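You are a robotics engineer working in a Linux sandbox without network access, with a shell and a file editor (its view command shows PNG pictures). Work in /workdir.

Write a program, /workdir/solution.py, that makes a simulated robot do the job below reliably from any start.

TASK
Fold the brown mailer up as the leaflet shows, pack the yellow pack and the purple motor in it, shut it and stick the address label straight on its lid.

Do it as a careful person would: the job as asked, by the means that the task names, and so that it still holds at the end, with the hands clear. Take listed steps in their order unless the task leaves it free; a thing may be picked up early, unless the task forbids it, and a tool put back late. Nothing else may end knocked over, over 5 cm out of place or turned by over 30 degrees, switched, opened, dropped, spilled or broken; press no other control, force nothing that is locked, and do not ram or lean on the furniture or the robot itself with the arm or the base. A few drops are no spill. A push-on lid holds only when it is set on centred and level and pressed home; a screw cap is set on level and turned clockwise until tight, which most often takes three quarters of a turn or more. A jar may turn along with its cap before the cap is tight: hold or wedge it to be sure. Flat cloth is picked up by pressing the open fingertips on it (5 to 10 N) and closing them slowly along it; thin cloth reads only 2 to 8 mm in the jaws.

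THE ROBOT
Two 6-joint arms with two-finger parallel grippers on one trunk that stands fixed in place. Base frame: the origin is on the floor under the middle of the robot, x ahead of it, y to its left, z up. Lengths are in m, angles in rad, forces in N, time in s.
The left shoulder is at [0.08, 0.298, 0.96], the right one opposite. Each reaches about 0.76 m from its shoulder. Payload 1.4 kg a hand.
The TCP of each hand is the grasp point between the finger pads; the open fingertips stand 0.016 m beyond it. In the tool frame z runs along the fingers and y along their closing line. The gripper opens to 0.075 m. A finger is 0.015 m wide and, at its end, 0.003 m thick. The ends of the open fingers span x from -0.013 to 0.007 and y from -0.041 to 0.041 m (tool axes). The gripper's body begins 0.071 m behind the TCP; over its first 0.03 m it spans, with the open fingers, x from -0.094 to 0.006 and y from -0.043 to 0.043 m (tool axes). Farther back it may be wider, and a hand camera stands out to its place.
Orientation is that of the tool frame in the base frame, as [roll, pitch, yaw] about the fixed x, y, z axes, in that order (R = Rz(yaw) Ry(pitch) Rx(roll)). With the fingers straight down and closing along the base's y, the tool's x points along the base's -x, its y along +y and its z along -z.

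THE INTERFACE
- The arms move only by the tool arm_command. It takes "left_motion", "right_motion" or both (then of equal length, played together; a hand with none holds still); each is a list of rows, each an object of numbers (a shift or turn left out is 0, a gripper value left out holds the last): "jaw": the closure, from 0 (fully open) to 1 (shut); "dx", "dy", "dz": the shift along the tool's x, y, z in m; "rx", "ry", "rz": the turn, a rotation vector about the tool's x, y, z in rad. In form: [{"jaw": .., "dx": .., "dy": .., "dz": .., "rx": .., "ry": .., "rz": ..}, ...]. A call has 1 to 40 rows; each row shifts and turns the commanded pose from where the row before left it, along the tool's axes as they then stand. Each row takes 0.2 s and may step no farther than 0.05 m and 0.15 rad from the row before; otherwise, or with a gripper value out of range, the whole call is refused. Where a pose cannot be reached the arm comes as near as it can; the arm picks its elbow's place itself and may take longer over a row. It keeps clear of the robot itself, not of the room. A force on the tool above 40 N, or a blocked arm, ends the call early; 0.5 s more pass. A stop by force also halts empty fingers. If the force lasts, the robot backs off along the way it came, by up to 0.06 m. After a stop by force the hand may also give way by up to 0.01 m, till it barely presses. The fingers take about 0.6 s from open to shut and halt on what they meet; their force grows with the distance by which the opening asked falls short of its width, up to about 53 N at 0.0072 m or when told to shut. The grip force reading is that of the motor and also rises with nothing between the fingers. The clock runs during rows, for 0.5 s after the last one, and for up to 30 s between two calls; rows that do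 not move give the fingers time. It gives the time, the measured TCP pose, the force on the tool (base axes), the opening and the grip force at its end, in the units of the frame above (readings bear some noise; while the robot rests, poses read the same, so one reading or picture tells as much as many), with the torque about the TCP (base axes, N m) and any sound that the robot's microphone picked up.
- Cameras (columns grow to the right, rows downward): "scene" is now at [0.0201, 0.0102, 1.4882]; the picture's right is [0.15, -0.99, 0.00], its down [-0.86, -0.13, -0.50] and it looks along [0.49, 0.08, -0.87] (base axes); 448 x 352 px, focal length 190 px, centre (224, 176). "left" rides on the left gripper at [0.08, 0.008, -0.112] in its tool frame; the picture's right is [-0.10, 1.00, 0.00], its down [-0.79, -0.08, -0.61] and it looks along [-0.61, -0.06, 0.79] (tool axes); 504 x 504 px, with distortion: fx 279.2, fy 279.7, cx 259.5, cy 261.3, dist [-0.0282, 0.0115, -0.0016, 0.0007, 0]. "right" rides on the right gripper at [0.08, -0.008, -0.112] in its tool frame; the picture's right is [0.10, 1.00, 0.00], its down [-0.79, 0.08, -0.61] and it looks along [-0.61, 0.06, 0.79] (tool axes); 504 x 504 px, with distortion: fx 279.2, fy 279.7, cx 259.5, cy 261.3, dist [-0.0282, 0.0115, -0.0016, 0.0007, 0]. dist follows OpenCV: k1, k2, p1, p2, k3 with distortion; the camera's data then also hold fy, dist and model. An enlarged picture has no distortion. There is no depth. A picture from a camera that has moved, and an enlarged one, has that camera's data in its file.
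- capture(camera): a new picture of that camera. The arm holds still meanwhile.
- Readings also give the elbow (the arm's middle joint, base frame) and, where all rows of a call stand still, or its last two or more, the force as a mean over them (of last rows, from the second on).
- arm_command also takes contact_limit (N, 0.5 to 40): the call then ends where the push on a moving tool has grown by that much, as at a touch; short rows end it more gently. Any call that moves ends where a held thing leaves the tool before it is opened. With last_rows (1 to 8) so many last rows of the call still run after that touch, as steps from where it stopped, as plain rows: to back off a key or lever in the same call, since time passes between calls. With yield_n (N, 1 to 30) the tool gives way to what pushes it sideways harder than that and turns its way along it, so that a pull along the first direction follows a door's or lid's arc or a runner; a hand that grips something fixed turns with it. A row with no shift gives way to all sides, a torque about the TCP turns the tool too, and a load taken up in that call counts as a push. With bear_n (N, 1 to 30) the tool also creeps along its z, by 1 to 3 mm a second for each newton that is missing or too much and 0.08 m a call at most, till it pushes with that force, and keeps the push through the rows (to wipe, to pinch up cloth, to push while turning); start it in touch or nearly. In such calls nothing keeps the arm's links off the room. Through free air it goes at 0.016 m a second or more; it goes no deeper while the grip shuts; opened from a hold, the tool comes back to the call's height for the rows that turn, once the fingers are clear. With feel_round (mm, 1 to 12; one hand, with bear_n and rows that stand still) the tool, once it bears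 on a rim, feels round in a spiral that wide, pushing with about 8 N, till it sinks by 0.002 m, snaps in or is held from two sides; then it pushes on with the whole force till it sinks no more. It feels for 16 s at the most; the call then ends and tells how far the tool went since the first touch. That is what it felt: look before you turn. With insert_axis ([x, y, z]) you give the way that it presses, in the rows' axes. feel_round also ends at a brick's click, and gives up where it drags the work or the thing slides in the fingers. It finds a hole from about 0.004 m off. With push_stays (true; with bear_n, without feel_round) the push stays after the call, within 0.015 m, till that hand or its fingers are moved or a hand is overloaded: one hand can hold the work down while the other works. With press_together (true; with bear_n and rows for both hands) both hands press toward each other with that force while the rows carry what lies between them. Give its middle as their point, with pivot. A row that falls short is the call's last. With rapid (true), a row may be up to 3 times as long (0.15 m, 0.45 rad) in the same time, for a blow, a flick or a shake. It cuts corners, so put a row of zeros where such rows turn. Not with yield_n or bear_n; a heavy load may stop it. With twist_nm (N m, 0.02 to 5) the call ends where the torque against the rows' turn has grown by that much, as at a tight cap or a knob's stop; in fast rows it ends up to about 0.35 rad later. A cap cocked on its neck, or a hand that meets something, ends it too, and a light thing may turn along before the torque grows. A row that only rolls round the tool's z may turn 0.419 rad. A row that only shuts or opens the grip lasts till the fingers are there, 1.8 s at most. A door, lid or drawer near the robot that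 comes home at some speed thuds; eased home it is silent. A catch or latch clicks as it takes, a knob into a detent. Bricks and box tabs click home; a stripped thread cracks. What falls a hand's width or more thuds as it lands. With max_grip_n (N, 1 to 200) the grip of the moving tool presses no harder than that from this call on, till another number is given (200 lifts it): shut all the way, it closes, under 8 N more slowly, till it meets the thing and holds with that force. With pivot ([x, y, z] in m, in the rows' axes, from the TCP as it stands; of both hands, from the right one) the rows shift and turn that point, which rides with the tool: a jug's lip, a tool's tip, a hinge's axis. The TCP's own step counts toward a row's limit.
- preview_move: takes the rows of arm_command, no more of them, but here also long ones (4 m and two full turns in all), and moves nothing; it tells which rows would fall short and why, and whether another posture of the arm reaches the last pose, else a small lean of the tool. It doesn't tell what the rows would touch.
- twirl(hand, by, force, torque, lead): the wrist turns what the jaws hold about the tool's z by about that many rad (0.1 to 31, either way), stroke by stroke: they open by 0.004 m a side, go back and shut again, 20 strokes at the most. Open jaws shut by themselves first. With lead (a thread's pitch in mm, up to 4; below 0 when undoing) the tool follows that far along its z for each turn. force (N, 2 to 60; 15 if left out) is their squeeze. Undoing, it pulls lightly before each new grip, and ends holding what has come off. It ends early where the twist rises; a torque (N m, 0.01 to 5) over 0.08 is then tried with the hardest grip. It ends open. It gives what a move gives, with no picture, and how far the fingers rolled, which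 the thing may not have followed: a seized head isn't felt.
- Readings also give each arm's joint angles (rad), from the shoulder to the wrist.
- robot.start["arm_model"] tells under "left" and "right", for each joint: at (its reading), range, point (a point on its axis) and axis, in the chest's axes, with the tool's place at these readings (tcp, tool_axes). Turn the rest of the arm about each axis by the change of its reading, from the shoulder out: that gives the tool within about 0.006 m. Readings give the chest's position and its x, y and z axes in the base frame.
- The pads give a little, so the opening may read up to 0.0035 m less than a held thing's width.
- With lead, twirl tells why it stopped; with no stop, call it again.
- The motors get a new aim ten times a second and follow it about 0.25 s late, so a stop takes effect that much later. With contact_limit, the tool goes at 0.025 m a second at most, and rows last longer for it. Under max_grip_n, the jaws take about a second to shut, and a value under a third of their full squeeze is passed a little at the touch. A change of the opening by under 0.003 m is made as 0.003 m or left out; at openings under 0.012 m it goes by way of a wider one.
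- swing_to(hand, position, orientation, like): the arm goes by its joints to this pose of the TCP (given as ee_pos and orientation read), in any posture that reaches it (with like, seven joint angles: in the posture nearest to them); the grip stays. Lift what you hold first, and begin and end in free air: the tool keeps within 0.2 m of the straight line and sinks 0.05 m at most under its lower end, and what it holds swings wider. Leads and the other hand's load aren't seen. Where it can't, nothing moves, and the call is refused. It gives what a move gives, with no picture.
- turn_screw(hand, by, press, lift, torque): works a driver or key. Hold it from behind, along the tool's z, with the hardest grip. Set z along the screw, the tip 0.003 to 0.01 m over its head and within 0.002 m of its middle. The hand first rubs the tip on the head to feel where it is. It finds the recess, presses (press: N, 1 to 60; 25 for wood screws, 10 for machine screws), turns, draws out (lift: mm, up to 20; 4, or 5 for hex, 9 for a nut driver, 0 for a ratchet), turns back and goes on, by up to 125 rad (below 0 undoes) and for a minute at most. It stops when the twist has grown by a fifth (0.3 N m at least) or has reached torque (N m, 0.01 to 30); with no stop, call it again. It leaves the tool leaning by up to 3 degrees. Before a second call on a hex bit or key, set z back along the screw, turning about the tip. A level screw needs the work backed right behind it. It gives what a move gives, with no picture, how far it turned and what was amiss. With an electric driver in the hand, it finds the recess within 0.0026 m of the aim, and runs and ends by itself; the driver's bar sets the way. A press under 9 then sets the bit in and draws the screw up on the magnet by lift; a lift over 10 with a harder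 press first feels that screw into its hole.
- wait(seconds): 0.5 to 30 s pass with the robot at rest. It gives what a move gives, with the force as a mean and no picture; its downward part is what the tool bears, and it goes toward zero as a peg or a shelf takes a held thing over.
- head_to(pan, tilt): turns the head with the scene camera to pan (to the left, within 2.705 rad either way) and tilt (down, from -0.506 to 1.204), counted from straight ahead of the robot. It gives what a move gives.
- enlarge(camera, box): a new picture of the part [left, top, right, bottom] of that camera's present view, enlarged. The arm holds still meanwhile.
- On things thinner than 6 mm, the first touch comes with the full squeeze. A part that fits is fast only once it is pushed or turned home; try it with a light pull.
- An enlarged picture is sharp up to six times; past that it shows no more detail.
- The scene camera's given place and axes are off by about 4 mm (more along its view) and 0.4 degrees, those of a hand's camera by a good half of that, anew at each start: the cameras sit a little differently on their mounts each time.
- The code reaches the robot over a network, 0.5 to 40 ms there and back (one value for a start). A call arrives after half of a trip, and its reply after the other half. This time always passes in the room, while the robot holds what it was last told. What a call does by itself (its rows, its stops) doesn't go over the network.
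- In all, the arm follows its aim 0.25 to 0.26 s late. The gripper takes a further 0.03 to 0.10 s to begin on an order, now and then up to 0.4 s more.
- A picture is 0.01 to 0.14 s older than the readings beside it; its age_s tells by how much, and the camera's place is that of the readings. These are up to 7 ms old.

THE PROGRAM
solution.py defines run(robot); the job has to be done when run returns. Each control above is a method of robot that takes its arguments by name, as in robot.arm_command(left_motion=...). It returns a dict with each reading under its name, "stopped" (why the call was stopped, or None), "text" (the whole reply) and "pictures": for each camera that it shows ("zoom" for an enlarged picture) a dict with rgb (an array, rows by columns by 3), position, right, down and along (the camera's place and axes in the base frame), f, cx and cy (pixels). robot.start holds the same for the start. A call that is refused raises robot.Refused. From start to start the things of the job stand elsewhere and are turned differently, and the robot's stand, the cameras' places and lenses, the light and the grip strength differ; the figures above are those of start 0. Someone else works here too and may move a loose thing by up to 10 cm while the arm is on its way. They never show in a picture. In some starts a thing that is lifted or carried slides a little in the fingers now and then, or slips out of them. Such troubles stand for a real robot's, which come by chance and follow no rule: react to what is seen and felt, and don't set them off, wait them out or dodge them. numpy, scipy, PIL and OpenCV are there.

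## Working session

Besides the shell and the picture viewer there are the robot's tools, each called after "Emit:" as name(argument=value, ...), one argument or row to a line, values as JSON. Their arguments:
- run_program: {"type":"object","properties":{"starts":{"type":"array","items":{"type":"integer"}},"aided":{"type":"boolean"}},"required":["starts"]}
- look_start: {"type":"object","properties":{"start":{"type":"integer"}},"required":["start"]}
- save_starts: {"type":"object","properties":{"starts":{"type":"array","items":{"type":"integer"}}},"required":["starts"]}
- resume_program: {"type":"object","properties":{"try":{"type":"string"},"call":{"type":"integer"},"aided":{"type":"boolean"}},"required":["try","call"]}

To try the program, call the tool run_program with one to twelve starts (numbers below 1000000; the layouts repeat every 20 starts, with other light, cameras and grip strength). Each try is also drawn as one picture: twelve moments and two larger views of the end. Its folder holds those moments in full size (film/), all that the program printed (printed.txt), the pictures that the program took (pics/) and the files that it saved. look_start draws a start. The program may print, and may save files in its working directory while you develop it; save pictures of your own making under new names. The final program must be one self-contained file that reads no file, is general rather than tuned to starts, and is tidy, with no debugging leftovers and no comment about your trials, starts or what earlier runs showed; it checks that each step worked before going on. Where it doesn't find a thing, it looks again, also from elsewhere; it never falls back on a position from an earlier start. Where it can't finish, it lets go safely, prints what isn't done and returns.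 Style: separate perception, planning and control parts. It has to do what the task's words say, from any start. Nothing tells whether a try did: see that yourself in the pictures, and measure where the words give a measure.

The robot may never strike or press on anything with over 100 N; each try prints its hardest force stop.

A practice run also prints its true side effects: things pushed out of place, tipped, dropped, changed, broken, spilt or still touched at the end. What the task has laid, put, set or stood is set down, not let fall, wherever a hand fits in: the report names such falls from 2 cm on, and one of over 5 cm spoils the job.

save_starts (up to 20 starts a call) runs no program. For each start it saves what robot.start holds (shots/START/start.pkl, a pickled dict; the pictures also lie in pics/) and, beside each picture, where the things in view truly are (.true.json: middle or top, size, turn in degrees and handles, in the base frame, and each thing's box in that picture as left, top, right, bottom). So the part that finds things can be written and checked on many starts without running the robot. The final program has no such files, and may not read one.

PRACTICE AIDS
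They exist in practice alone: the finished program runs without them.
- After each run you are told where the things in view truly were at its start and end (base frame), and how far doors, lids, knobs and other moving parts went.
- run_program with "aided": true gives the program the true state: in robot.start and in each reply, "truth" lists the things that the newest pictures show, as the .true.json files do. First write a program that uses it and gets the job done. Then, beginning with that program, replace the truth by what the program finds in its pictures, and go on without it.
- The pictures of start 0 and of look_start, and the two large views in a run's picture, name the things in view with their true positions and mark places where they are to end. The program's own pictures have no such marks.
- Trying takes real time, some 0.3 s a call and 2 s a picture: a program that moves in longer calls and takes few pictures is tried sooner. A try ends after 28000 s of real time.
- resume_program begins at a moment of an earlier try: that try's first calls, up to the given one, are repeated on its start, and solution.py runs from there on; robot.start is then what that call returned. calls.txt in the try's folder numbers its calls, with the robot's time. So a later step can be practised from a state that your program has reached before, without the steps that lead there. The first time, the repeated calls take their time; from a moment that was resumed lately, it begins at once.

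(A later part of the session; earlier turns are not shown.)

Emit:
run_program(
  starts=[0,1,3,4,5,6,7,8,9,10,11,13],
  aided=true,
)

```text
start 0: the program ran to its end; ended at 887 s after 409 calls; force stops 1, the hardest at 43 N; side effects: none; picture: runs/073_start0/film.png
truly, at the start (base frame, m): brown mailer middle [0.392, 0.072, 0.75], turned -72.0 degrees; yellow pack middle [0.349, 0.377, 0.762], turned -173.0 degrees; brown mailer inside top [0.395, 0.073, 0.752], turned -72.0 degrees; purple motor middle [0.447, 0.414, 0.767], turned 127.0 degrees; address label middle [0.41, -0.261, 0.824], turned -90.0 degrees; brown mailer left inner wall middle [0.334, 0.25, 0.75], turned to -0.0 degrees (shut 90.0, open 0.0); brown mailer left wall top middle [0.345, 0.217, 0.75], turned to -0.0 degrees (shut 90.0, open 0.0); brown mailer right front ear middle [0.345, -0.051, 0.75], turned to -0.0 degrees (shut 90.0, open 0.0); brown mailer front wall middle [0.312, 0.046, 0.75], turned to 0.0 degrees (shut 90.0, open 0.0); brown mailer left outer wall middle [0.356, 0.182, 0.75], turned to -0.0 degrees (shut 90.0, open 0.0); brown mailer left back ear middle [0.439, 0.195, 0.75], turned to 0.0 degrees (shut 90.0, open 0.0); brown mailer left front ear middle [0.282, 0.144, 0.75], turned to -0.0 degrees (shut 90.0, open 0.0); brown mailer right outer wall middle [0.427, -0.038, 0.75], turned to 0.0 degrees (shut 90.0, open 0.0); brown mailer left lid wing middle [0.52, 0.214, 0.75], turned to 0.0 degrees (shut 90.0, open 0.0); brown mailer right wall top middle [0.439, -0.072, 0.75], turned to -0.0 degrees (shut 90.0, open 0.0); brown mailer right inner wall middle [0.449, -0.106, 0.75], turned to -0.0 degrees (shut 90.0, open 0.0)
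truly, at the end (base frame, m): brown mailer middle [0.238, -0.46, 0.798], turned -86.0 degrees; yellow pack middle [0.349, 0.377, 0.762], turned -173.0 degrees; brown mailer inside top [0.239, -0.46, 0.794], turned -86.0 degrees; purple motor middle [0.447, 0.414, 0.767], turned 127.0 degrees; address label middle [0.411, -0.261, 0.824], turned -89.0 degrees; brown mailer front wall middle [0.269, -0.461, 0.849], turned to 91.1 degrees (shut 90.0, open 0.0); brown mailer right front ear middle [0.273, -0.537, 0.823], turned to 95.2 degrees (shut 90.0, open 0.0); brown mailer right outer wall middle [0.268, -0.564, 0.793], turned to 46.9 degrees (shut 90.0, open 0.0); brown mailer right inner wall middle [0.324, -0.567, 0.794], turned to 67.6 degrees (shut 90.0, open 0.0); brown mailer right wall top middle [0.297, -0.586, 0.793], turned to 12.3 degrees (shut 90.0, open 0.0); brown mailer left front ear middle [0.263, -0.38, 0.83], turned to 89.5 degrees (shut 90.0, open 0.0); brown mailer right back ear middle [0.274, -0.534, 0.766], turned to 97.8 degrees (shut 90.0, open 0.0); brown mailer left inner wall middle [0.266, -0.382, 0.802], turned to 88.9 degrees (shut 90.0, open 0.0); brown mailer left outer wall middle [0.265, -0.375, 0.802], turned to 89.6 degrees (shut 90.0, open 0.0); brown mailer left wall top middle [0.297, -0.376, 0.803], turned to 90.5 degrees (shut 90.0, open 0.0); brown mailer back wall middle [0.271, -0.456, 0.747], turned to 89.4 degrees (shut 90.0, open 0.0)
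truly, parts that move: brown mailer left inner wall turns from 90 (shut) to 0 (open) degrees: -0 at the start, -0 to 108.3 on the way, 88.9 at the end; brown mailer left wall top turns from 90 (shut) to 0 (open) degrees: -0 at the start, -0 to 97.5 on the way, 90.5 at the end; brown mailer right front ear turns from 90 (shut) to 0 (open) degrees: -0 at the start, -14.3 to 170.3 on the way, 95.2 at the end; brown mailer front wall turns from 90 (shut) to 0 (open) degrees: 0 at the start, 0 to 141.8 on the way, 91.1 at the end; brown mailer left outer wall turns from 90 (shut) to 0 (open) degrees: -0 at the start, -0.2 to 90.4 on the way, 89.6 at the end; brown mailer left back ear turns from 90 (shut) to 0 (open) degrees: 0 at the start, -29.4 to 156.6 on the way, 89.4 at the end; brown mailer left front ear turns from 90 (shut) to 0 (open) degrees: -0 at the start, -14.3 to 157.2 on the way, 89.5 at the end; brown mailer right outer wall turns from 90 (shut) to 0 (open) degrees: 0 at the start, 0 to 90.4 on the way, 46.9 at the end
/workdir/src/d_see.py:131: RuntimeWarning: Mean of empty slice.
  light = light.take(on_card) - light.take(on_card).mean()
  ret = ret.dtype.type(ret / rcount)
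GAVE UP the mailer is not in sight ('roll_side', ('R',))

start 1: the program ran to its end; ended at 193 s after 107 calls; force stops 0; side effects: none; picture: runs/073_start1/film.png
truly, at the start (base frame, m): brown mailer middle [0.465, -0.06, 0.75], turned -90.0 degrees; yellow pack middle [0.567, 0.15, 0.762], turned 59.0 degrees; brown mailer inside top [0.469, -0.06, 0.752], turned -90.0 degrees; purple motor middle [0.603, 0.314, 0.767], turned 2.0 degrees; address label middle [0.468, -0.375, 0.824], turned -90.0 degrees; brown mailer right front ear middle [0.383, -0.162, 0.75], turned to -0.0 degrees (shut 90.0, open 0.0); brown mailer front wall middle [0.381, -0.06, 0.75], turned to 0.0 degrees (shut 90.0, open 0.0); brown mailer right outer wall middle [0.465, -0.176, 0.75], turned to 0.0 degrees (shut 90.0, open 0.0); brown mailer right wall top middle [0.465, -0.212, 0.75], turned to -0.0 degrees (shut 90.0, open 0.0); brown mailer left front ear middle [0.382, 0.043, 0.75], turned to -0.0 degrees (shut 90.0, open 0.0); brown mailer right inner wall middle [0.465, -0.247, 0.75], turned to -0.0 degrees (shut 90.0, open 0.0); brown mailer left outer wall middle [0.465, 0.056, 0.75], turned to -0.0 degrees (shut 90.0, open 0.0); brown mailer right back ear middle [0.548, -0.162, 0.75], turned to 0.0 degrees (shut 90.0, open 0.0); parcel board middle [0.54, -0.06, 0.744], turned -90.0 degrees; brown mailer back wall middle [0.549, -0.06, 0.75], turned to -0.0 degrees (shut 90.0, open 0.0); brown mailer left wall top middle [0.465, 0.092, 0.75], turned to -0.0 degrees (shut 90.0, open 0.0)
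truly, at the end (base frame, m): brown mailer middle [0.465, -0.059, 0.758], turned -90.0 degrees; yellow pack middle [0.567, 0.15, 0.762], turned 59.0 degrees; brown mailer inside top [0.469, -0.059, 0.759], turned -90.0 degrees; purple motor middle [0.603, 0.314, 0.767], turned 2.0 degrees; address label middle [0.468, -0.375, 0.824], turned -90.0 degrees; label feeder middle [0.511, -0.375, 0.786], turned -90.0 degrees; brown mailer right inner wall middle [0.465, -0.246, 0.76], turned to -0.0 degrees (shut 90.0, open 0.0); brown mailer right front ear middle [0.383, -0.162, 0.77], turned to 0.0 degrees (shut 90.0, open 0.0); brown mailer right wall top middle [0.465, -0.211, 0.759], turned to -0.0 degrees (shut 90.0, open 0.0); brown mailer right outer wall middle [0.465, -0.175, 0.758], turned to 1.0 degrees (shut 90.0, open 0.0)
truly, parts that move: brown mailer right front ear turns from 90 (shut) to 0 (open) degrees: -0 at the start, -0 to -0 on the way, 0 at the end; brown mailer front wall turns from 90 (shut) to 0 (open) degrees: 0 at the start, 0 to 6.5 on the way, 0.7 at the end; brown mailer right outer wall turns from 90 (shut) to 0 (open) degrees: 0 at the start, 0 to 1.5 on the way, 1 at the end; brown mailer right wall top turns from 90 (shut) to 0 (open) degrees: -0 at the start, -0 to -0 on the way, -0 at the end; brown mailer left front ear turns from 90 (shut) to 0 (open) degrees: -0 at the start, -0 to -0 on the way, -0 at the end; brown mailer right inner wall turns from 90 (shut) to 0 (open) degrees: -0 at the start, -0 to -0 on the way, -0 at the end; brown mailer left outer wall turns from 90 (shut) to 0 (open) degrees: -0 at the start, -0 to 1.4 on the way, 1 at the end; brown mailer right back ear turns from 90 (shut) to 0 (open) degrees: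 0 at the start, 0 to 0.1 on the way, 0.1 at the end
STOP ('begin', ())

start 3: the program ran to its end; ended at 379 s after 142 calls; force stops 0; side effects: none; picture: runs/073_start3/film.png
truly, at the start (base frame, m): brown mailer middle [0.415, -0.01, 0.75], turned -90.0 degrees; yellow pack middle [0.58, 0.354, 0.762], turned -41.0 degrees; brown mailer inside top [0.419, -0.01, 0.752], turned -90.0 degrees; purple motor middle [0.569, 0.187, 0.767], turned 68.0 degrees; address label middle [0.418, -0.325, 0.824], turned -90.0 degrees; brown mailer left inner wall middle [0.415, 0.177, 0.75], turned to -0.0 degrees (shut 90.0, open 0.0); brown mailer left wall top middle [0.415, 0.142, 0.75], turned to -0.0 degrees (shut 90.0, open 0.0); brown mailer right front ear middle [0.332, -0.113, 0.75], turned to -0.0 degrees (shut 90.0, open 0.0); brown mailer left front ear middle [0.332, 0.093, 0.75], turned to -0.0 degrees (shut 90.0, open 0.0); brown mailer left outer wall middle [0.415, 0.106, 0.75], turned to -0.0 degrees (shut 90.0, open 0.0); brown mailer right wall top middle [0.415, -0.162, 0.75], turned to -0.0 degrees (shut 90.0, open 0.0); brown mailer right outer wall middle [0.415, -0.126, 0.75], turned to 0.0 degrees (shut 90.0, open 0.0); brown mailer right inner wall middle [0.415, -0.197, 0.75], turned to -0.0 degrees (shut 90.0, open 0.0); brown mailer front wall middle [0.331, -0.01, 0.75], turned to 0.0 degrees (shut 90.0, open 0.0); brown mailer left back ear middle [0.498, 0.093, 0.75], turned to 0.0 degrees (shut 90.0, open 0.0); brown mailer right back ear middle [0.498, -0.113, 0.75], turned to 0.0 degrees (shut 90.0, open 0.0)
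truly, at the end (base frame, m): brown mailer middle [0.416, -0.01, 0.75], turned -90.0 degrees; yellow pack middle [0.58, 0.354, 0.762], turned -41.0 degrees; brown mailer inside top [0.42, -0.01, 0.752], turned -90.0 degrees; purple motor middle [0.569, 0.187, 0.767], turned 68.0 degrees; address label middle [0.418, -0.325, 0.824], turned -90.0 degrees; label feeder middle [0.461, -0.325, 0.786], turned -90.0 degrees; brown mailer right inner wall middle [0.415, -0.197, 0.751], turned to -0.0 degrees (shut 90.0, open 0.0); brown mailer right wall top middle [0.416, -0.162, 0.751], turned to -0.0 degrees (shut 90.0, open 0.0); brown mailer right front ear middle [0.352, -0.113, 0.779], turned to -1.1 degrees (shut 90.0, open 0.0); brown mailer right lid wing middle [0.452, -0.106, 0.864], turned to 0.2 degrees (shut 90.0, open 0.0); model lighthouse middle [0.59, -0.76, 0.866], turned -90.0 degrees; brown mailer right outer wall middle [0.416, -0.126, 0.751], turned to 0.1 degrees (shut 90.0, open 0.0)
truly, parts that move: brown mailer left inner wall turns from 90 (shut) to 0 (open) degrees: -0 at the start, -0 to 0.4 on the way, 0.3 at the end; brown mailer left wall top turns from 90 (shut) to 0 (open) degrees: -0 at the start, -0.4 to -0 on the way, -0.4 at the end; brown mailer right front ear turns from 90 (shut) to 0 (open) degrees: -0 at the start, -11.9 to -0 on the way, -1.1 at the end; brown mailer left front ear turns from 90 (shut) to 0 (open) degrees: -0 at the start, -11.9 to -0 on the way, -1.1 at the end; brown mailer left outer wall turns from 90 (shut) to 0 (open) degrees: -0 at the start, -0 to 5 on the way, 0 at the end; brown mailer right wall top turns from 90 (shut) to 0 (open) degrees: -0 at the start, -0 to -0 on the way, -0 at the end; brown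 mailer right outer wall turns from 90 (shut) to 0 (open) degrees: 0 at the start, 0 to 4.4 on the way, 0.1 at the end; brown mailer right inner wall turns from 90 (shut) to 0 (open) degrees: -0 at the start, -0 to -0 on the way, -0 at the end
STOP ('crease_front', ())

start 4: the program ran to its end; ended at 234 s after 132 calls; force stops 0; side effects: none; picture: runs/073_start4/film.png
truly, at the start (base frame, m): brown mailer middle [0.358, 0.193, 0.75], turned -90.0 degrees; yellow pack middle [0.531, 0.51, 0.762], turned 68.0 degrees; brown mailer inside top [0.362, 0.193, 0.752], turned -90.0 degrees; purple motor middle [0.263, 0.405, 0.767], turned 130.0 degrees; address label middle [0.358, -0.122, 0.824], turned -90.0 degrees; brown mailer right front ear middle [0.275, 0.091, 0.75], turned to -0.0 degrees (shut 90.0, open 0.0); brown mailer left inner wall middle [0.359, 0.38, 0.75], turned to -0.0 degrees (shut 90.0, open 0.0); brown mailer left wall top middle [0.359, 0.345, 0.75], turned to -0.0 degrees (shut 90.0, open 0.0); brown mailer right wall top middle [0.357, 0.041, 0.75], turned to -0.0 degrees (shut 90.0, open 0.0); brown mailer right inner wall middle [0.356, 0.006, 0.75], turned to -0.0 degrees (shut 90.0, open 0.0); brown mailer right outer wall middle [0.357, 0.077, 0.75], turned to 0.0 degrees (shut 90.0, open 0.0); brown mailer left outer wall middle [0.359, 0.309, 0.75], turned to -0.0 degrees (shut 90.0, open 0.0); brown mailer left front ear middle [0.276, 0.296, 0.75], turned to -0.0 degrees (shut 90.0, open 0.0); brown mailer left back ear middle [0.441, 0.295, 0.75], turned to 0.0 degrees (shut 90.0, open 0.0); brown mailer front wall middle [0.274, 0.194, 0.75], turned to 0.0 degrees (shut 90.0, open 0.0); label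 feeder middle [0.401, -0.122, 0.786], turned -90.0 degrees
truly, at the end (base frame, m): brown mailer middle [0.358, 0.187, 0.755], turned -93.0 degrees; yellow pack middle [0.531, 0.51, 0.762], turned 68.0 degrees; brown mailer inside top [0.363, 0.187, 0.756], turned -93.0 degrees; purple motor middle [0.264, 0.405, 0.767], turned 130.0 degrees; address label middle [0.36, -0.123, 0.824], turned -92.0 degrees; brown mailer left inner wall middle [0.367, 0.374, 0.756], turned to -0.0 degrees (shut 90.0, open 0.0); model lighthouse middle [0.54, -0.61, 0.866], turned -90.0 degrees; brown mailer left wall top middle [0.365, 0.339, 0.755], turned to -0.0 degrees (shut 90.0, open 0.0); teal platter middle [0.54, -0.61, 0.814], turned -90.0 degrees; brown mailer left front ear middle [0.281, 0.294, 0.763], turned to -0.0 degrees (shut 90.0, open 0.0); brown mailer left outer wall middle [0.364, 0.303, 0.755], turned to 0.2 degrees (shut 90.0, open 0.0); brown mailer left back ear middle [0.445, 0.286, 0.751], turned to 0.0 degrees (shut 90.0, open 0.0); label feeder middle [0.403, -0.124, 0.786], turned -92.0 degrees; brown mailer front wall middle [0.275, 0.191, 0.763], turned to 0.2 degrees (shut 90.0, open 0.0); brown mailer left lid wing middle [0.528, 0.276, 0.751], turned to 0.0 degrees (shut 90.0, open 0.0)
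truly, parts that move: brown mailer right front ear turns from 90 (shut) to 0 (open) degrees: -0 at the start, -0 to -0 on the way, 0 at the end; brown mailer left inner wall turns from 90 (shut) to 0 (open) degrees: -0 at the start, -0 to -0 on the way, -0 at the end; brown mailer left wall top turns from 90 (shut) to 0 (open) degrees: -0 at the start, -0 to -0 on the way, -0 at the end; brown mailer right wall top turns from 90 (shut) to 0 (open) degrees: -0 at the start, -0 to -0 on the way, -0 at the end; brown mailer right inner wall turns from 90 (shut) to 0 (open) degrees: -0 at the start, -0 to -0 on the way, -0 at the end; brown mailer right outer wall turns from 90 (shut) to 0 (open) degrees: 0 at the start, 0 to 0.4 on the way, 0.3 at the end; brown mailer left outer wall turns from 90 (shut) to 0 (open) degrees: -0 at the start, -0 to 0.2 on the way, 0.2 at the end; brown mailer left front ear turns from 90 (shut) to 0 (open) degrees: -0 at the start, -0 to -0 on the way, -0 at the end
STOP ('begin', ())

start 5: the program ran to its end; ended at 739 s after 322 calls; force stops 0; side effects: none; picture: runs/073_start5/film.png
truly, at the start (base frame, m): brown mailer middle [0.429, 0.019, 0.75], turned -107.0 degrees; yellow pack middle [0.436, 0.324, 0.762], turned 61.0 degrees; brown mailer inside top [0.433, 0.018, 0.752], turned -107.0 degrees; purple motor middle [0.647, 0.181, 0.767], turned -150.0 degrees; address label middle [0.461, -0.305, 0.824], turned -90.0 degrees; brown mailer left front ear middle [0.379, 0.141, 0.75], turned to -0.0 degrees (shut 90.0, open 0.0); brown mailer front wall middle [0.349, 0.043, 0.75], turned to 0.0 degrees (shut 90.0, open 0.0); brown mailer right front ear middle [0.321, -0.055, 0.75], turned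 to -0.0 degrees (shut 90.0, open 0.0); brown mailer right inner wall middle [0.376, -0.16, 0.75], turned to -0.0 degrees (shut 90.0, open 0.0); brown mailer right wall top middle [0.386, -0.126, 0.75], turned to -0.0 degrees (shut 90.0, open 0.0); brown mailer left outer wall middle [0.462, 0.131, 0.75], turned to -0.0 degrees (shut 90.0, open 0.0); brown mailer right outer wall middle [0.396, -0.092, 0.75], turned to 0.0 degrees (shut 90.0, open 0.0); brown mailer left wall top middle [0.473, 0.165, 0.75], turned to -0.0 degrees (shut 90.0, open 0.0); brown mailer left inner wall middle [0.483, 0.199, 0.75], turned to -0.0 degrees (shut 90.0, open 0.0); brown mailer right back ear middle [0.479, -0.102, 0.75], turned to 0.0 degrees (shut 90.0, open 0.0); brown mailer left back ear middle [0.538, 0.094, 0.75], turned to 0.0 degrees (shut 90.0, open 0.0)
truly, at the end (base frame, m): brown mailer middle [0.416, 0.024, 0.75], turned -89.0 degrees; yellow pack middle [0.435, 0.324, 0.762], turned 61.0 degrees; brown mailer inside top [0.42, 0.024, 0.752], turned -89.0 degrees; purple motor middle [0.647, 0.181, 0.767], turned -150.0 degrees; address label middle [0.461, -0.305, 0.824], turned -90.0 degrees; brown mailer left lid wing middle [0.468, 0.12, 0.865], turned to -1.3 degrees (shut 90.0, open 0.0); brown mailer left wall top middle [0.415, 0.104, 0.816], turned to 89.9 degrees (shut 90.0, open 0.0); brown mailer left outer wall middle [0.415, 0.107, 0.783], turned to 89.6 degrees (shut 90.0, open 0.0); brown mailer left inner wall middle [0.415, 0.1, 0.784], turned to 89.4 degrees (shut 90.0, open 0.0); brown mailer back wall middle [0.467, 0.024, 0.783], turned to 89.4 degrees (shut 90.0, open 0.0); brown mailer lid middle [0.468, 0.024, 0.865], turned to -0.3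 degrees (shut 90.0, open 0.0); brown mailer front wall middle [0.364, 0.023, 0.783], turned to 89.4 degrees (shut 90.0, open 0.0); brown mailer tuck flap middle [0.47, 0.024, 0.944], turned to -0.1 degrees (shut 90.0, open 0.0); parcel board middle [0.532, 0.01, 0.744], turned -90.0 degrees; brown mailer right inner wall middle [0.416, -0.052, 0.784], turned to 89.4 degrees (shut 90.0, open 0.0); brown mailer right wall top middle [0.416, -0.056, 0.816], turned to 89.9 degrees (shut 90.0, open 0.0)
truly, parts that move: brown mailer left front ear turns from 90 (shut) to 0 (open) degrees: -0 at the start, -17.8 to 167 on the way, 89.4 at the end; brown mailer front wall turns from 90 (shut) to 0 (open) degrees: 0 at the start, 0 to 142.8 on the way, 89.4 at the end; brown mailer right front ear turns from 90 (shut) to 0 (open) degrees: -0 at the start, -17.8 to 162.5 on the way, 89.4 at the end; brown mailer right inner wall turns from 90 (shut) to 0 (open) degrees: -0 at the start, -0 to 111.4 on the way, 89.4 at the end; brown mailer right wall top turns from 90 (shut) to 0 (open) degrees: -0 at the start, -0 to 98.2 on the way, 89.9 at the end; brown mailer left outer wall turns from 90 (shut) to 0 (open) degrees: -0 at the start, -0.2 to 90.4 on the way, 89.6 at the end; brown mailer right outer wall turns from 90 (shut) to 0 (open) degrees: 0 at the start, 0 to 90.3 on the way, 89.6 at the end; brown mailer left wall top turns from 90 (shut) to 0 (open) degrees: -0 at the start, -0.3 to 96.1 on the way, 89.9 at the end
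EXC ('pack', ('pack',))

start 6: the program ran to its end; ended at 325 s after 121 calls; force stops 0; side effects: none; picture: runs/073_start6/film.png
truly, at the start (base frame, m): brown mailer middle [0.463, 0.009, 0.75], turned -90.0 degrees; yellow pack middle [0.546, 0.196, 0.762], turned 177.0 degrees; brown mailer inside top [0.467, 0.009, 0.752], turned -90.0 degrees; purple motor middle [0.432, 0.369, 0.767], turned 90.0 degrees; address label middle [0.467, -0.306, 0.824], turned -90.0 degrees; brown mailer right front ear middle [0.381, -0.094, 0.75], turned to -0.0 degrees (shut 90.0, open 0.0); brown mailer front wall middle [0.38, 0.009, 0.75], turned to 0.0 degrees (shut 90.0, open 0.0); brown mailer right outer wall middle [0.463, -0.107, 0.75], turned to 0.0 degrees (shut 90.0, open 0.0); brown mailer right wall top middle [0.464, -0.143, 0.75], turned to -0.0 degrees (shut 90.0, open 0.0); brown mailer right inner wall middle [0.464, -0.178, 0.75], turned to -0.0 degrees (shut 90.0, open 0.0); brown mailer left front ear middle [0.38, 0.111, 0.75], turned to -0.0 degrees (shut 90.0, open 0.0); brown mailer right back ear middle [0.546, -0.093, 0.75], turned to 0.0 degrees (shut 90.0, open 0.0); parcel board middle [0.538, 0.009, 0.744], turned -90.0 degrees; brown mailer back wall middle [0.547, 0.009, 0.75], turned to -0.0 degrees (shut 90.0, open 0.0); label feeder middle [0.51, -0.306, 0.786], turned -90.0 degrees; brown mailer left outer wall middle [0.463, 0.125, 0.75], turned to -0.0 degrees (shut 90.0, open 0.0)
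truly, at the end (base frame, m): brown mailer middle [0.467, 0.009, 0.75], turned -91.0 degrees; yellow pack middle [0.546, 0.196, 0.762], turned 178.0 degrees; brown mailer inside top [0.471, 0.009, 0.752], turned -91.0 degrees; purple motor middle [0.432, 0.369, 0.767], turned 90.0 degrees; address label middle [0.467, -0.306, 0.824], turned -90.0 degrees; label feeder middle [0.51, -0.306, 0.786], turned -90.0 degrees; brown mailer right inner wall middle [0.463, -0.178, 0.751], turned to 0.0 degrees (shut 90.0, open 0.0); brown mailer right wall top middle [0.464, -0.143, 0.751], turned to 0.0 degrees (shut 90.0, open 0.0); brown mailer right front ear middle [0.401, -0.092, 0.779], turned to -1.1 degrees (shut 90.0, open 0.0)
truly, parts that move: brown mailer right front ear turns from 90 (shut) to 0 (open) degrees: -0 at the start, -11.9 to -0 on the way, -1.1 at the end; brown mailer front wall turns from 90 (shut) to 0 (open) degrees: 0 at the start, -0.5 to 140.7 on the way, 67 at the end; brown mailer right outer wall turns from 90 (shut) to 0 (open) degrees: 0 at the start, 0 to 0.6 on the way, 0.1 at the end; brown mailer right wall top turns from 90 (shut) to 0 (open) degrees: -0 at the start, -0 to -0 on the way, 0 at the end; brown mailer right inner wall turns from 90 (shut) to 0 (open) degrees: -0 at the start, -0 to -0 on the way, 0 at the end; brown mailer left front ear turns from 90 (shut) to 0 (open) degrees: -0 at the start, -11.9 to -0 on the way, -1.1 at the end; brown mailer right back ear turns from 90 (shut) to 0 (open) degrees: 0 at the start, -54.7 to 0.1 on the way, -26.9 at the end; brown mailer back wall turns from 90 (shut) to 0 (open) degrees: -0 at the start, -0 to 155.6 on the way, 93 at the end
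STOP ('crease_front', ())

start 7: the program ran to its end; ended at 287 s after 108 calls; force stops 0; side effects: none; picture: runs/073_start7/film.png
truly, at the start (base frame, m): brown mailer middle [0.466, 0.07, 0.75], turned -90.0 degrees; yellow pack middle [0.629, 0.262, 0.762], turned 38.0 degrees; brown mailer inside top [0.47, 0.07, 0.752], turned -90.0 degrees; purple motor middle [0.402, 0.332, 0.767], turned -21.0 degrees; address label middle [0.469, -0.245, 0.824], turned -90.0 degrees; brown mailer left front ear middle [0.384, 0.173, 0.75], turned to -0.0 degrees (shut 90.0, open 0.0); brown mailer left wall top middle [0.466, 0.222, 0.75], turned to -0.0 degrees (shut 90.0, open 0.0); brown mailer left inner wall middle [0.466, 0.257, 0.75], turned to -0.0 degrees (shut 90.0, open 0.0); brown mailer left outer wall middle [0.466, 0.186, 0.75], turned to -0.0 degrees (shut 90.0, open 0.0); brown mailer right front ear middle [0.384, -0.032, 0.75], turned to -0.0 degrees (shut 90.0, open 0.0); brown mailer front wall middle [0.383, 0.07, 0.75], turned to 0.0 degrees (shut 90.0, open 0.0); brown mailer right outer wall middle [0.466, -0.046, 0.75], turned to 0.0 degrees (shut 90.0, open 0.0); brown mailer right wall top middle [0.466, -0.082, 0.75], turned to -0.0 degrees (shut 90.0, open 0.0); brown mailer right inner wall middle [0.466, -0.117, 0.75], turned to -0.0 degrees (shut 90.0, open 0.0); brown mailer left back ear middle [0.549, 0.173, 0.75], turned to 0.0 degrees (shut 90.0, open 0.0); parcel board middle [0.541, 0.07, 0.744], turned -90.0 degrees
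truly, at the end (base frame, m): brown mailer middle [0.476, 0.069, 0.75], turned -91.0 degrees; yellow pack middle [0.629, 0.262, 0.762], turned 38.0 degrees; brown mailer inside top [0.48, 0.069, 0.752], turned -91.0 degrees; purple motor middle [0.402, 0.332, 0.767], turned -21.0 degrees; address label middle [0.47, -0.245, 0.824], turned -91.0 degrees; label feeder middle [0.513, -0.246, 0.786], turned -91.0 degrees; brown mailer left inner wall middle [0.481, 0.255, 0.75], turned to 0.4 degrees (shut 90.0, open 0.0); model lighthouse middle [0.64, -0.66, 0.866], turned -90.0 degrees; teal platter middle [0.64, -0.66, 0.814], turned -90.0 degrees; new white coupler middle [0.64, -0.66, 0.794], turned -90.0 degrees
truly, parts that move: brown mailer left front ear turns from 90 (shut) to 0 (open) degrees: -0 at the start, -12.5 to -0 on the way, -1.2 at the end; brown mailer left wall top turns from 90 (shut) to 0 (open) degrees: -0 at the start, -0.4 to -0 on the way, -0.4 at the end; brown mailer left inner wall turns from 90 (shut) to 0 (open) degrees: -0 at the start, -0 to 0.4 on the way, 0.4 at the end; brown mailer left outer wall turns from 90 (shut) to 0 (open) degrees: -0 at the start, -0 to 0.8 on the way, 0 at the end; brown mailer right front ear turns from 90 (shut) to 0 (open) degrees: -0 at the start, -12.5 to -0 on the way, -1.3 at the end; brown mailer front wall turns from 90 (shut) to 0 (open) degrees: 0 at the start, 0 to 140.9 on the way, 57.8 at the end; brown mailer right outer wall turns from 90 (shut) to 0 (open) degrees: 0 at the start, 0 to 1.3 on the way, 0.1 at the end; brown mailer right wall top turns from 90 (shut) to 0 (open) degrees: -0 at the start, -0 to -0 on the way, 0 at the end
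STOP ('crease_front', ())

start 8: the program ran to its end; ended at 827 s after 362 calls; force stops 1, the hardest at 40 N; side effects: none; picture: runs/073_start8/film.png
truly, at the start (base frame, m): brown mailer middle [0.413, 0.027, 0.75], turned -89.0 degrees; yellow pack middle [0.518, 0.387, 0.762], turned -144.0 degrees; brown mailer inside top [0.417, 0.027, 0.752], turned -89.0 degrees; purple motor middle [0.363, 0.379, 0.767], turned 159.0 degrees; address label middle [0.42, -0.287, 0.824], turned -89.0 degrees; brown mailer right front ear middle [0.332, -0.076, 0.75], turned to -0.0 degrees (shut 90.0, open 0.0); brown mailer left inner wall middle [0.411, 0.214, 0.75], turned to -0.0 degrees (shut 90.0, open 0.0); brown mailer left wall top middle [0.411, 0.179, 0.75], turned to -0.0 degrees (shut 90.0, open 0.0); brown mailer right outer wall middle [0.414, -0.089, 0.75], turned to 0.0 degrees (shut 90.0, open 0.0); brown mailer right wall top middle [0.415, -0.124, 0.75], turned to -0.0 degrees (shut 90.0, open 0.0); brown mailer left front ear middle [0.329, 0.129, 0.75], turned to -0.0 degrees (shut 90.0, open 0.0); brown mailer left outer wall middle [0.412, 0.143, 0.75], turned to -0.0 degrees (shut 90.0, open 0.0); brown mailer right inner wall middle [0.415, -0.159, 0.75], turned to -0.0 degrees (shut 90.0, open 0.0); brown mailer front wall middle [0.329, 0.026, 0.75], turned to 0.0 degrees (shut 90.0, open 0.0); brown mailer left back ear middle [0.494, 0.131, 0.75], turned to 0.0 degrees (shut 90.0, open 0.0); brown mailer right back ear middle [0.497, -0.074, 0.75], turned to 0.0 degrees (shut 90.0, open 0.0)
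truly, at the end (base frame, m): brown mailer middle [0.415, 0.025, 0.75], turned -90.0 degrees; yellow pack middle [0.518, 0.387, 0.762], turned -144.0 degrees; brown mailer inside top [0.419, 0.025, 0.752], turned -90.0 degrees; purple motor middle [0.363, 0.379, 0.767], turned 159.0 degrees; address label middle [0.42, -0.287, 0.824], turned -89.0 degrees; brown mailer left lid wing middle [0.468, 0.121, 0.865], turned to 0.8 degrees (shut 90.0, open 0.0); brown mailer left outer wall middle [0.415, 0.109, 0.783], turned to 89.6 degrees (shut 90.0, open 0.0); brown mailer left wall top middle [0.415, 0.106, 0.815], turned to 92.2 degrees (shut 90.0, open 0.0); brown mailer left inner wall middle [0.415, 0.102, 0.784], turned to 87.1 degrees (shut 90.0, open 0.0); brown mailer back wall middle [0.467, 0.025, 0.783], turned to 89.4 degrees (shut 90.0, open 0.0); parcel board middle [0.488, 0.028, 0.744], turned -89.0 degrees; brown mailer lid middle [0.468, 0.025, 0.865], turned to -0.2 degrees (shut 90.0, open 0.0); label feeder middle [0.463, -0.287, 0.786], turned -89.0 degrees; brown mailer front wall middle [0.363, 0.025, 0.783], turned to 89.4 degrees (shut 90.0, open 0.0); brown mailer tuck flap middle [0.469, 0.025, 0.944], turned to 0.1 degrees (shut 90.0, open 0.0); brown mailer right inner wall middle [0.415, -0.051, 0.784], turned to 88.4 degrees (shut 90.0, open 0.0)
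truly, parts that move: brown mailer right front ear turns from 90 (shut) to 0 (open) degrees: -0 at the start, -10.1 to 163.3 on the way, 89.4 at the end; brown mailer left inner wall turns from 90 (shut) to 0 (open) degrees: -0 at the start, -0 to 111 on the way, 87.1 at the end; brown mailer left wall top turns from 90 (shut) to 0 (open) degrees: -0 at the start, -0 to 96.8 on the way, 92.2 at the end; brown mailer right outer wall turns from 90 (shut) to 0 (open) degrees: 0 at the start, 0 to 90.4 on the way, 89.6 at the end; brown mailer right wall top turns from 90 (shut) to 0 (open) degrees: -0 at the start, -0 to 98.2 on the way, 90.9 at the end; brown mailer left front ear turns from 90 (shut) to 0 (open) degrees: -0 at the start, -10.1 to 169.3 on the way, 89.4 at the end; brown mailer left outer wall turns from 90 (shut) to 0 (open) degrees: -0 at the start, -0 to 90.4 on the way, 89.6 at the end; brown mailer right inner wall turns from 90 (shut) to 0 (open) degrees: -0 at the start, -0 to 111.1 on the way, 88.4 at the end
EXC ('pack', ('pack',))

start 9: the program ran to its end; ended at 261 s after 144 calls; force stops 0; side effects: none; picture: runs/073_start9/film.png
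truly, at the start (base frame, m): brown mailer middle [0.363, 0.134, 0.75], turned -89.0 degrees; yellow pack middle [0.534, 0.344, 0.762], turned -34.0 degrees; brown mailer inside top [0.367, 0.134, 0.752], turned -89.0 degrees; purple motor middle [0.433, 0.469, 0.767], turned 104.0 degrees; address label middle [0.368, -0.181, 0.824], turned -89.0 degrees; brown mailer right front ear middle [0.281, 0.03, 0.75], turned to -0.0 degrees (shut 90.0, open 0.0); brown mailer right outer wall middle [0.364, 0.018, 0.75], turned to 0.0 degrees (shut 90.0, open 0.0); brown mailer front wall middle [0.279, 0.133, 0.75], turned to 0.0 degrees (shut 90.0, open 0.0); brown mailer right wall top middle [0.364, -0.018, 0.75], turned to -0.0 degrees (shut 90.0, open 0.0); brown mailer right inner wall middle [0.364, -0.053, 0.75], turned to -0.0 degrees (shut 90.0, open 0.0); brown mailer left front ear middle [0.279, 0.235, 0.75], turned to -0.0 degrees (shut 90.0, open 0.0); brown mailer left wall top middle [0.361, 0.285, 0.75], turned to -0.0 degrees (shut 90.0, open 0.0); brown mailer left outer wall middle [0.362, 0.25, 0.75], turned to -0.0 degrees (shut 90.0, open 0.0); brown mailer left inner wall middle [0.361, 0.32, 0.75], turned to -0.0 degrees (shut 90.0, open 0.0); brown mailer right back ear middle [0.446, 0.032, 0.75], turned to 0.0 degrees (shut 90.0, open 0.0); parcel board middle [0.438, 0.134, 0.744], turned -89.0 degrees
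truly, at the end (base frame, m): brown mailer middle [0.358, 0.142, 0.761], turned -86.0 degrees; yellow pack middle [0.534, 0.344, 0.762], turned -34.0 degrees; brown mailer inside top [0.362, 0.142, 0.762], turned -86.0 degrees; purple motor middle [0.433, 0.469, 0.767], turned 104.0 degrees; address label middle [0.369, -0.181, 0.824], turned -89.0 degrees; model lighthouse middle [0.54, -0.61, 0.866], turned -90.0 degrees; brown mailer left inner wall middle [0.345, 0.328, 0.761], turned to -0.0 degrees (shut 90.0, open 0.0); teal platter middle [0.54, -0.61, 0.814], turned -90.0 degrees; brown mailer left wall top middle [0.347, 0.293, 0.761], turned to -0.0 degrees (shut 90.0, open 0.0); brown mailer left front ear middle [0.27, 0.239, 0.778], turned to 0.0 degrees (shut 90.0, open 0.0); brown mailer left outer wall middle [0.35, 0.258, 0.761], turned to 0.0 degrees (shut 90.0, open 0.0); label feeder middle [0.412, -0.181, 0.786], turned -89.0 degrees; brown mailer left back ear middle [0.432, 0.25, 0.751], turned to 0.1 degrees (shut 90.0, open 0.0)
truly, parts that move: brown mailer right front ear turns from 90 (shut) to 0 (open) degrees: -0 at the start, -0 to -0 on the way, -0 at the end; brown mailer right outer wall turns from 90 (shut) to 0 (open) degrees: 0 at the start, 0 to 0 on the way, 0 at the end; brown mailer front wall turns from 90 (shut) to 0 (open) degrees: 0 at the start, -0.4 to 7.3 on the way, 1.1 at the end; brown mailer right wall top turns from 90 (shut) to 0 (open) degrees: -0 at the start, -0 to -0 on the way, -0 at the end; brown mailer right inner wall turns from 90 (shut) to 0 (open) degrees: -0 at the start, -0 to -0 on the way, -0 at the end; brown mailer left front ear turns from 90 (shut) to 0 (open) degrees: -0 at the start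, -0 to -0 on the way, 0 at the end; brown mailer left wall top turns from 90 (shut) to 0 (open) degrees: -0 at the start, -0 to -0 on the way, -0 at the end; brown mailer left outer wall turns from 90 (shut) to 0 (open) degrees: -0 at the start, -0 to -0 on the way, 0 at the end
STOP ('begin', ())

start 10: the program ran to its end; ended at 214 s after 130 calls; force stops 0; side effects: none; picture: runs/073_start10/film.png
truly, at the start (base frame, m): brown mailer middle [0.478, 0.103, 0.75], turned -151.0 degrees; yellow pack middle [0.351, 0.312, 0.762], turned 62.0 degrees; brown mailer inside top [0.48, 0.1, 0.752], turned -151.0 degrees; purple motor middle [0.451, 0.385, 0.767], turned 142.0 degrees; address label middle [0.412, -0.273, 0.824], turned -90.0 degrees; brown mailer right inner wall middle [0.314, 0.014, 0.75], turned to -0.0 degrees (shut 90.0, open 0.0); brown mailer right wall top middle [0.345, 0.03, 0.75], turned to -0.0 degrees (shut 90.0, open 0.0); brown mailer right outer wall middle [0.377, 0.048, 0.75], turned to 0.0 degrees (shut 90.0, open 0.0); brown mailer right front ear middle [0.349, 0.127, 0.75], turned to -0.0 degrees (shut 90.0, open 0.0); brown mailer right back ear middle [0.428, -0.018, 0.75], turned to 0.0 degrees (shut 90.0, open 0.0); brown mailer front wall middle [0.438, 0.177, 0.75], turned to 0.0 degrees (shut 90.0, open 0.0); brown mailer right lid wing middle [0.474, -0.088, 0.75], turned to 0.0 degrees (shut 90.0, open 0.0); parcel board middle [0.483, 0.042, 0.744], turned -90.0 degrees; brown mailer left front ear middle [0.529, 0.225, 0.75], turned to -0.0 degrees (shut 90.0, open 0.0); brown mailer back wall middle [0.519, 0.03, 0.75], turned to -0.0 degrees (shut 90.0, open 0.0); label feeder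 middle [0.455, -0.273, 0.786], turned -90.0 degrees
truly, at the end (base frame, m): brown mailer middle [0.478, 0.104, 0.751], turned -151.0 degrees; yellow pack middle [0.351, 0.312, 0.762], turned 62.0 degrees; brown mailer inside top [0.48, 0.1, 0.752], turned -151.0 degrees; purple motor middle [0.451, 0.385, 0.767], turned 142.0 degrees; address label middle [0.412, -0.273, 0.824], turned -90.0 degrees; label feeder middle [0.455, -0.273, 0.786], turned -90.0 degrees; model lighthouse middle [0.59, -0.71, 0.866], turned -90.0 degrees; teal platter middle [0.59, -0.71, 0.814], turned -90.0 degrees
truly, parts that move: brown mailer right inner wall turns from 90 (shut) to 0 (open) degrees: -0 at the start, -0 to -0 on the way, -0 at the end; brown mailer right wall top turns from 90 (shut) to 0 (open) degrees: -0 at the start, -0 to -0 on the way, -0 at the end; brown mailer right outer wall turns from 90 (shut) to 0 (open) degrees: 0 at the start, 0 to 0 on the way, 0 at the end; brown mailer right front ear turns from 90 (shut) to 0 (open) degrees: -0 at the start, -0.1 to -0 on the way, -0 at the end; brown mailer right back ear turns from 90 (shut) to 0 (open) degrees: 0 at the start, 0 to 0.1 on the way, 0.1 at the end; brown mailer front wall turns from 90 (shut) to 0 (open) degrees: 0 at the start, -0.2 to 1 on the way, 0.1 at the end; brown mailer right lid wing turns from 90 (shut) to 0 (open) degrees: 0 at the start, 0 to 0.2 on the way, 0.2 at the end; brown mailer left front ear turns from 90 (shut) to 0 (open) degrees: -0 at the start, -0 to -0 on the way, -0 at the end
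STOP ('begin', ())

start 11: the program ran to its end; ended at 485 s after 191 calls; force stops 0; side effects: none; picture: runs/073_start11/film.png
truly, at the start (base frame, m): brown mailer middle [0.462, 0.04, 0.75], turned -84.0 degrees; yellow pack middle [0.586, 0.347, 0.762], turned -10.0 degrees; brown mailer inside top [0.466, 0.04, 0.752], turned -84.0 degrees; purple motor middle [0.441, 0.371, 0.767], turned 5.0 degrees; address label middle [0.456, -0.301, 0.824], turned -90.0 degrees; brown mailer left front ear middle [0.369, 0.133, 0.75], turned to -0.0 degrees (shut 90.0, open 0.0); brown mailer left inner wall middle [0.442, 0.225, 0.75], turned to -0.0 degrees (shut 90.0, open 0.0); brown mailer left wall top middle [0.446, 0.191, 0.75], turned to -0.0 degrees (shut 90.0, open 0.0); brown mailer right front ear middle [0.391, -0.071, 0.75], turned to -0.0 degrees (shut 90.0, open 0.0); brown mailer left outer wall middle [0.45, 0.155, 0.75], turned to -0.0 degrees (shut 90.0, open 0.0); brown mailer front wall middle [0.379, 0.031, 0.75], turned to 0.0 degrees (shut 90.0, open 0.0); brown mailer left back ear middle [0.533, 0.15, 0.75], turned to 0.0 degrees (shut 90.0, open 0.0); brown mailer right outer wall middle [0.474, -0.076, 0.75], turned to 0.0 degrees (shut 90.0, open 0.0); brown mailer right wall top middle [0.478, -0.111, 0.75], turned to -0.0 degrees (shut 90.0, open 0.0); brown mailer right inner wall middle [0.482, -0.146, 0.75], turned to -0.0 degrees (shut 90.0, open 0.0); brown mailer back wall middle [0.546, 0.049, 0.75], turned to -0.0 degrees (shut 90.0, open 0.0)
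truly, at the end (base frame, m): brown mailer middle [0.466, 0.041, 0.75], turned -83.0 degrees; yellow pack middle [0.586, 0.347, 0.762], turned -10.0 degrees; brown mailer inside top [0.47, 0.041, 0.752], turned -83.0 degrees; purple motor middle [0.441, 0.371, 0.767], turned 5.0 degrees; address label middle [0.456, -0.301, 0.824], turned -90.0 degrees; label feeder middle [0.499, -0.301, 0.786], turned -90.0 degrees; brown mailer left inner wall middle [0.443, 0.226, 0.751], turned to -0.0 degrees (shut 90.0, open 0.0)
truly, parts that move: brown mailer left front ear turns from 90 (shut) to 0 (open) degrees: -0 at the start, -10.3 to 164.8 on the way, 92.1 at the end; brown mailer left inner wall turns from 90 (shut) to 0 (open) degrees: -0 at the start, -0 to -0 on the way, -0 at the end; brown mailer left wall top turns from 90 (shut) to 0 (open) degrees: -0 at the start, -0 to -0 on the way, -0 at the end; brown mailer right front ear turns from 90 (shut) to 0 (open) degrees: -0 at the start, -10.3 to 164.2 on the way, 91.9 at the end; brown mailer left outer wall turns from 90 (shut) to 0 (open) degrees: -0 at the start, -0 to 0.8 on the way, 0.2 at the end; brown mailer front wall turns from 90 (shut) to 0 (open) degrees: 0 at the start, 0 to 139.9 on the way, 83 at the end; brown mailer left back ear turns from 90 (shut) to 0 (open) degrees: 0 at the start, -17.7 to 152.6 on the way, 85 at the end; brown mailer right outer wall turns from 90 (shut) to 0 (open) degrees: 0 at the start, 0 to 0.8 on the way, 0.1 at the end
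STOP ('set_back_wall', (87,))

start 13: the program ran to its end; ended at 185 s after 101 calls; force stops 0; side effects: none; picture: runs/073_start13/film.png
truly, at the start (base frame, m): brown mailer middle [0.415, 0.14, 0.75], turned -90.0 degrees; yellow pack middle [0.622, 0.441, 0.762], turned 162.0 degrees; brown mailer inside top [0.419, 0.14, 0.752], turned -90.0 degrees; purple motor middle [0.524, 0.321, 0.767], turned -22.0 degrees; address label middle [0.418, -0.175, 0.824], turned -90.0 degrees; brown mailer right front ear middle [0.332, 0.037, 0.75], turned to -0.0 degrees (shut 90.0, open 0.0); brown mailer right wall top middle [0.415, -0.012, 0.75], turned to -0.0 degrees (shut 90.0, open 0.0); brown mailer right outer wall middle [0.415, 0.024, 0.75], turned to 0.0 degrees (shut 90.0, open 0.0); brown mailer right inner wall middle [0.415, -0.047, 0.75], turned to -0.0 degrees (shut 90.0, open 0.0); brown mailer front wall middle [0.331, 0.14, 0.75], turned to 0.0 degrees (shut 90.0, open 0.0); label feeder middle [0.461, -0.175, 0.786], turned -90.0 degrees; brown mailer right back ear middle [0.498, 0.037, 0.75], turned to 0.0 degrees (shut 90.0, open 0.0); brown mailer left front ear middle [0.332, 0.243, 0.75], turned to -0.0 degrees (shut 90.0, open 0.0); parcel board middle [0.49, 0.14, 0.744], turned -90.0 degrees; brown mailer back wall middle [0.499, 0.14, 0.75], turned to -0.0 degrees (shut 90.0, open 0.0); brown mailer left inner wall middle [0.415, 0.327, 0.75], turned to -0.0 degrees (shut 90.0, open 0.0)
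truly, at the end (base frame, m): brown mailer middle [0.415, 0.14, 0.757], turned -90.0 degrees; yellow pack middle [0.622, 0.441, 0.762], turned 162.0 degrees; brown mailer inside top [0.419, 0.14, 0.758], turned -90.0 degrees; purple motor middle [0.524, 0.321, 0.767], turned -21.0 degrees; address label middle [0.418, -0.175, 0.824], turned -90.0 degrees; brown mailer left inner wall middle [0.415, 0.326, 0.759], turned to -0.0 degrees (shut 90.0, open 0.0); model lighthouse middle [0.59, -0.61, 0.866], turned -90.0 degrees; brown mailer left wall top middle [0.415, 0.292, 0.758], turned to -0.0 degrees (shut 90.0, open 0.0); brown mailer left front ear middle [0.333, 0.242, 0.768], turned to 0.0 degrees (shut 90.0, open 0.0); teal platter middle [0.59, -0.61, 0.814], turned -90.0 degrees; brown mailer left outer wall middle [0.415, 0.256, 0.758], turned to 0.8 degrees (shut 90.0, open 0.0); label feeder middle [0.461, -0.175, 0.786], turned -90.0 degrees; brown mailer left back ear middle [0.497, 0.242, 0.751], turned to 0.1 degrees (shut 90.0, open 0.0)
truly, parts that move: brown mailer right front ear turns from 90 (shut) to 0 (open) degrees: -0 at the start, -0 to -0 on the way, 0 at the end; brown mailer right wall top turns from 90 (shut) to 0 (open) degrees: -0 at the start, -0 to -0 on the way, -0 at the end; brown mailer right outer wall turns from 90 (shut) to 0 (open) degrees: 0 at the start, 0 to 0.6 on the way, 0.6 at the end; brown mailer right inner wall turns from 90 (shut) to 0 (open) degrees: -0 at the start, -0 to -0 on the way, -0 at the end; brown mailer front wall turns from 90 (shut) to 0 (open) degrees: 0 at the start, 0 to 5.4 on the way, 0.5 at the end; brown mailer right back ear turns from 90 (shut) to 0 (open) degrees: 0 at the start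, 0 to 0 on the way, 0 at the end; brown mailer left front ear turns from 90 (shut) to 0 (open) degrees: -0 at the start, -0 to -0 on the way, 0 at the end; brown mailer back wall turns from 90 (shut) to 0 (open) degrees: -0 at the start, -0 to 37 on the way, 7.8 at the end
STOP ('begin', ())
```

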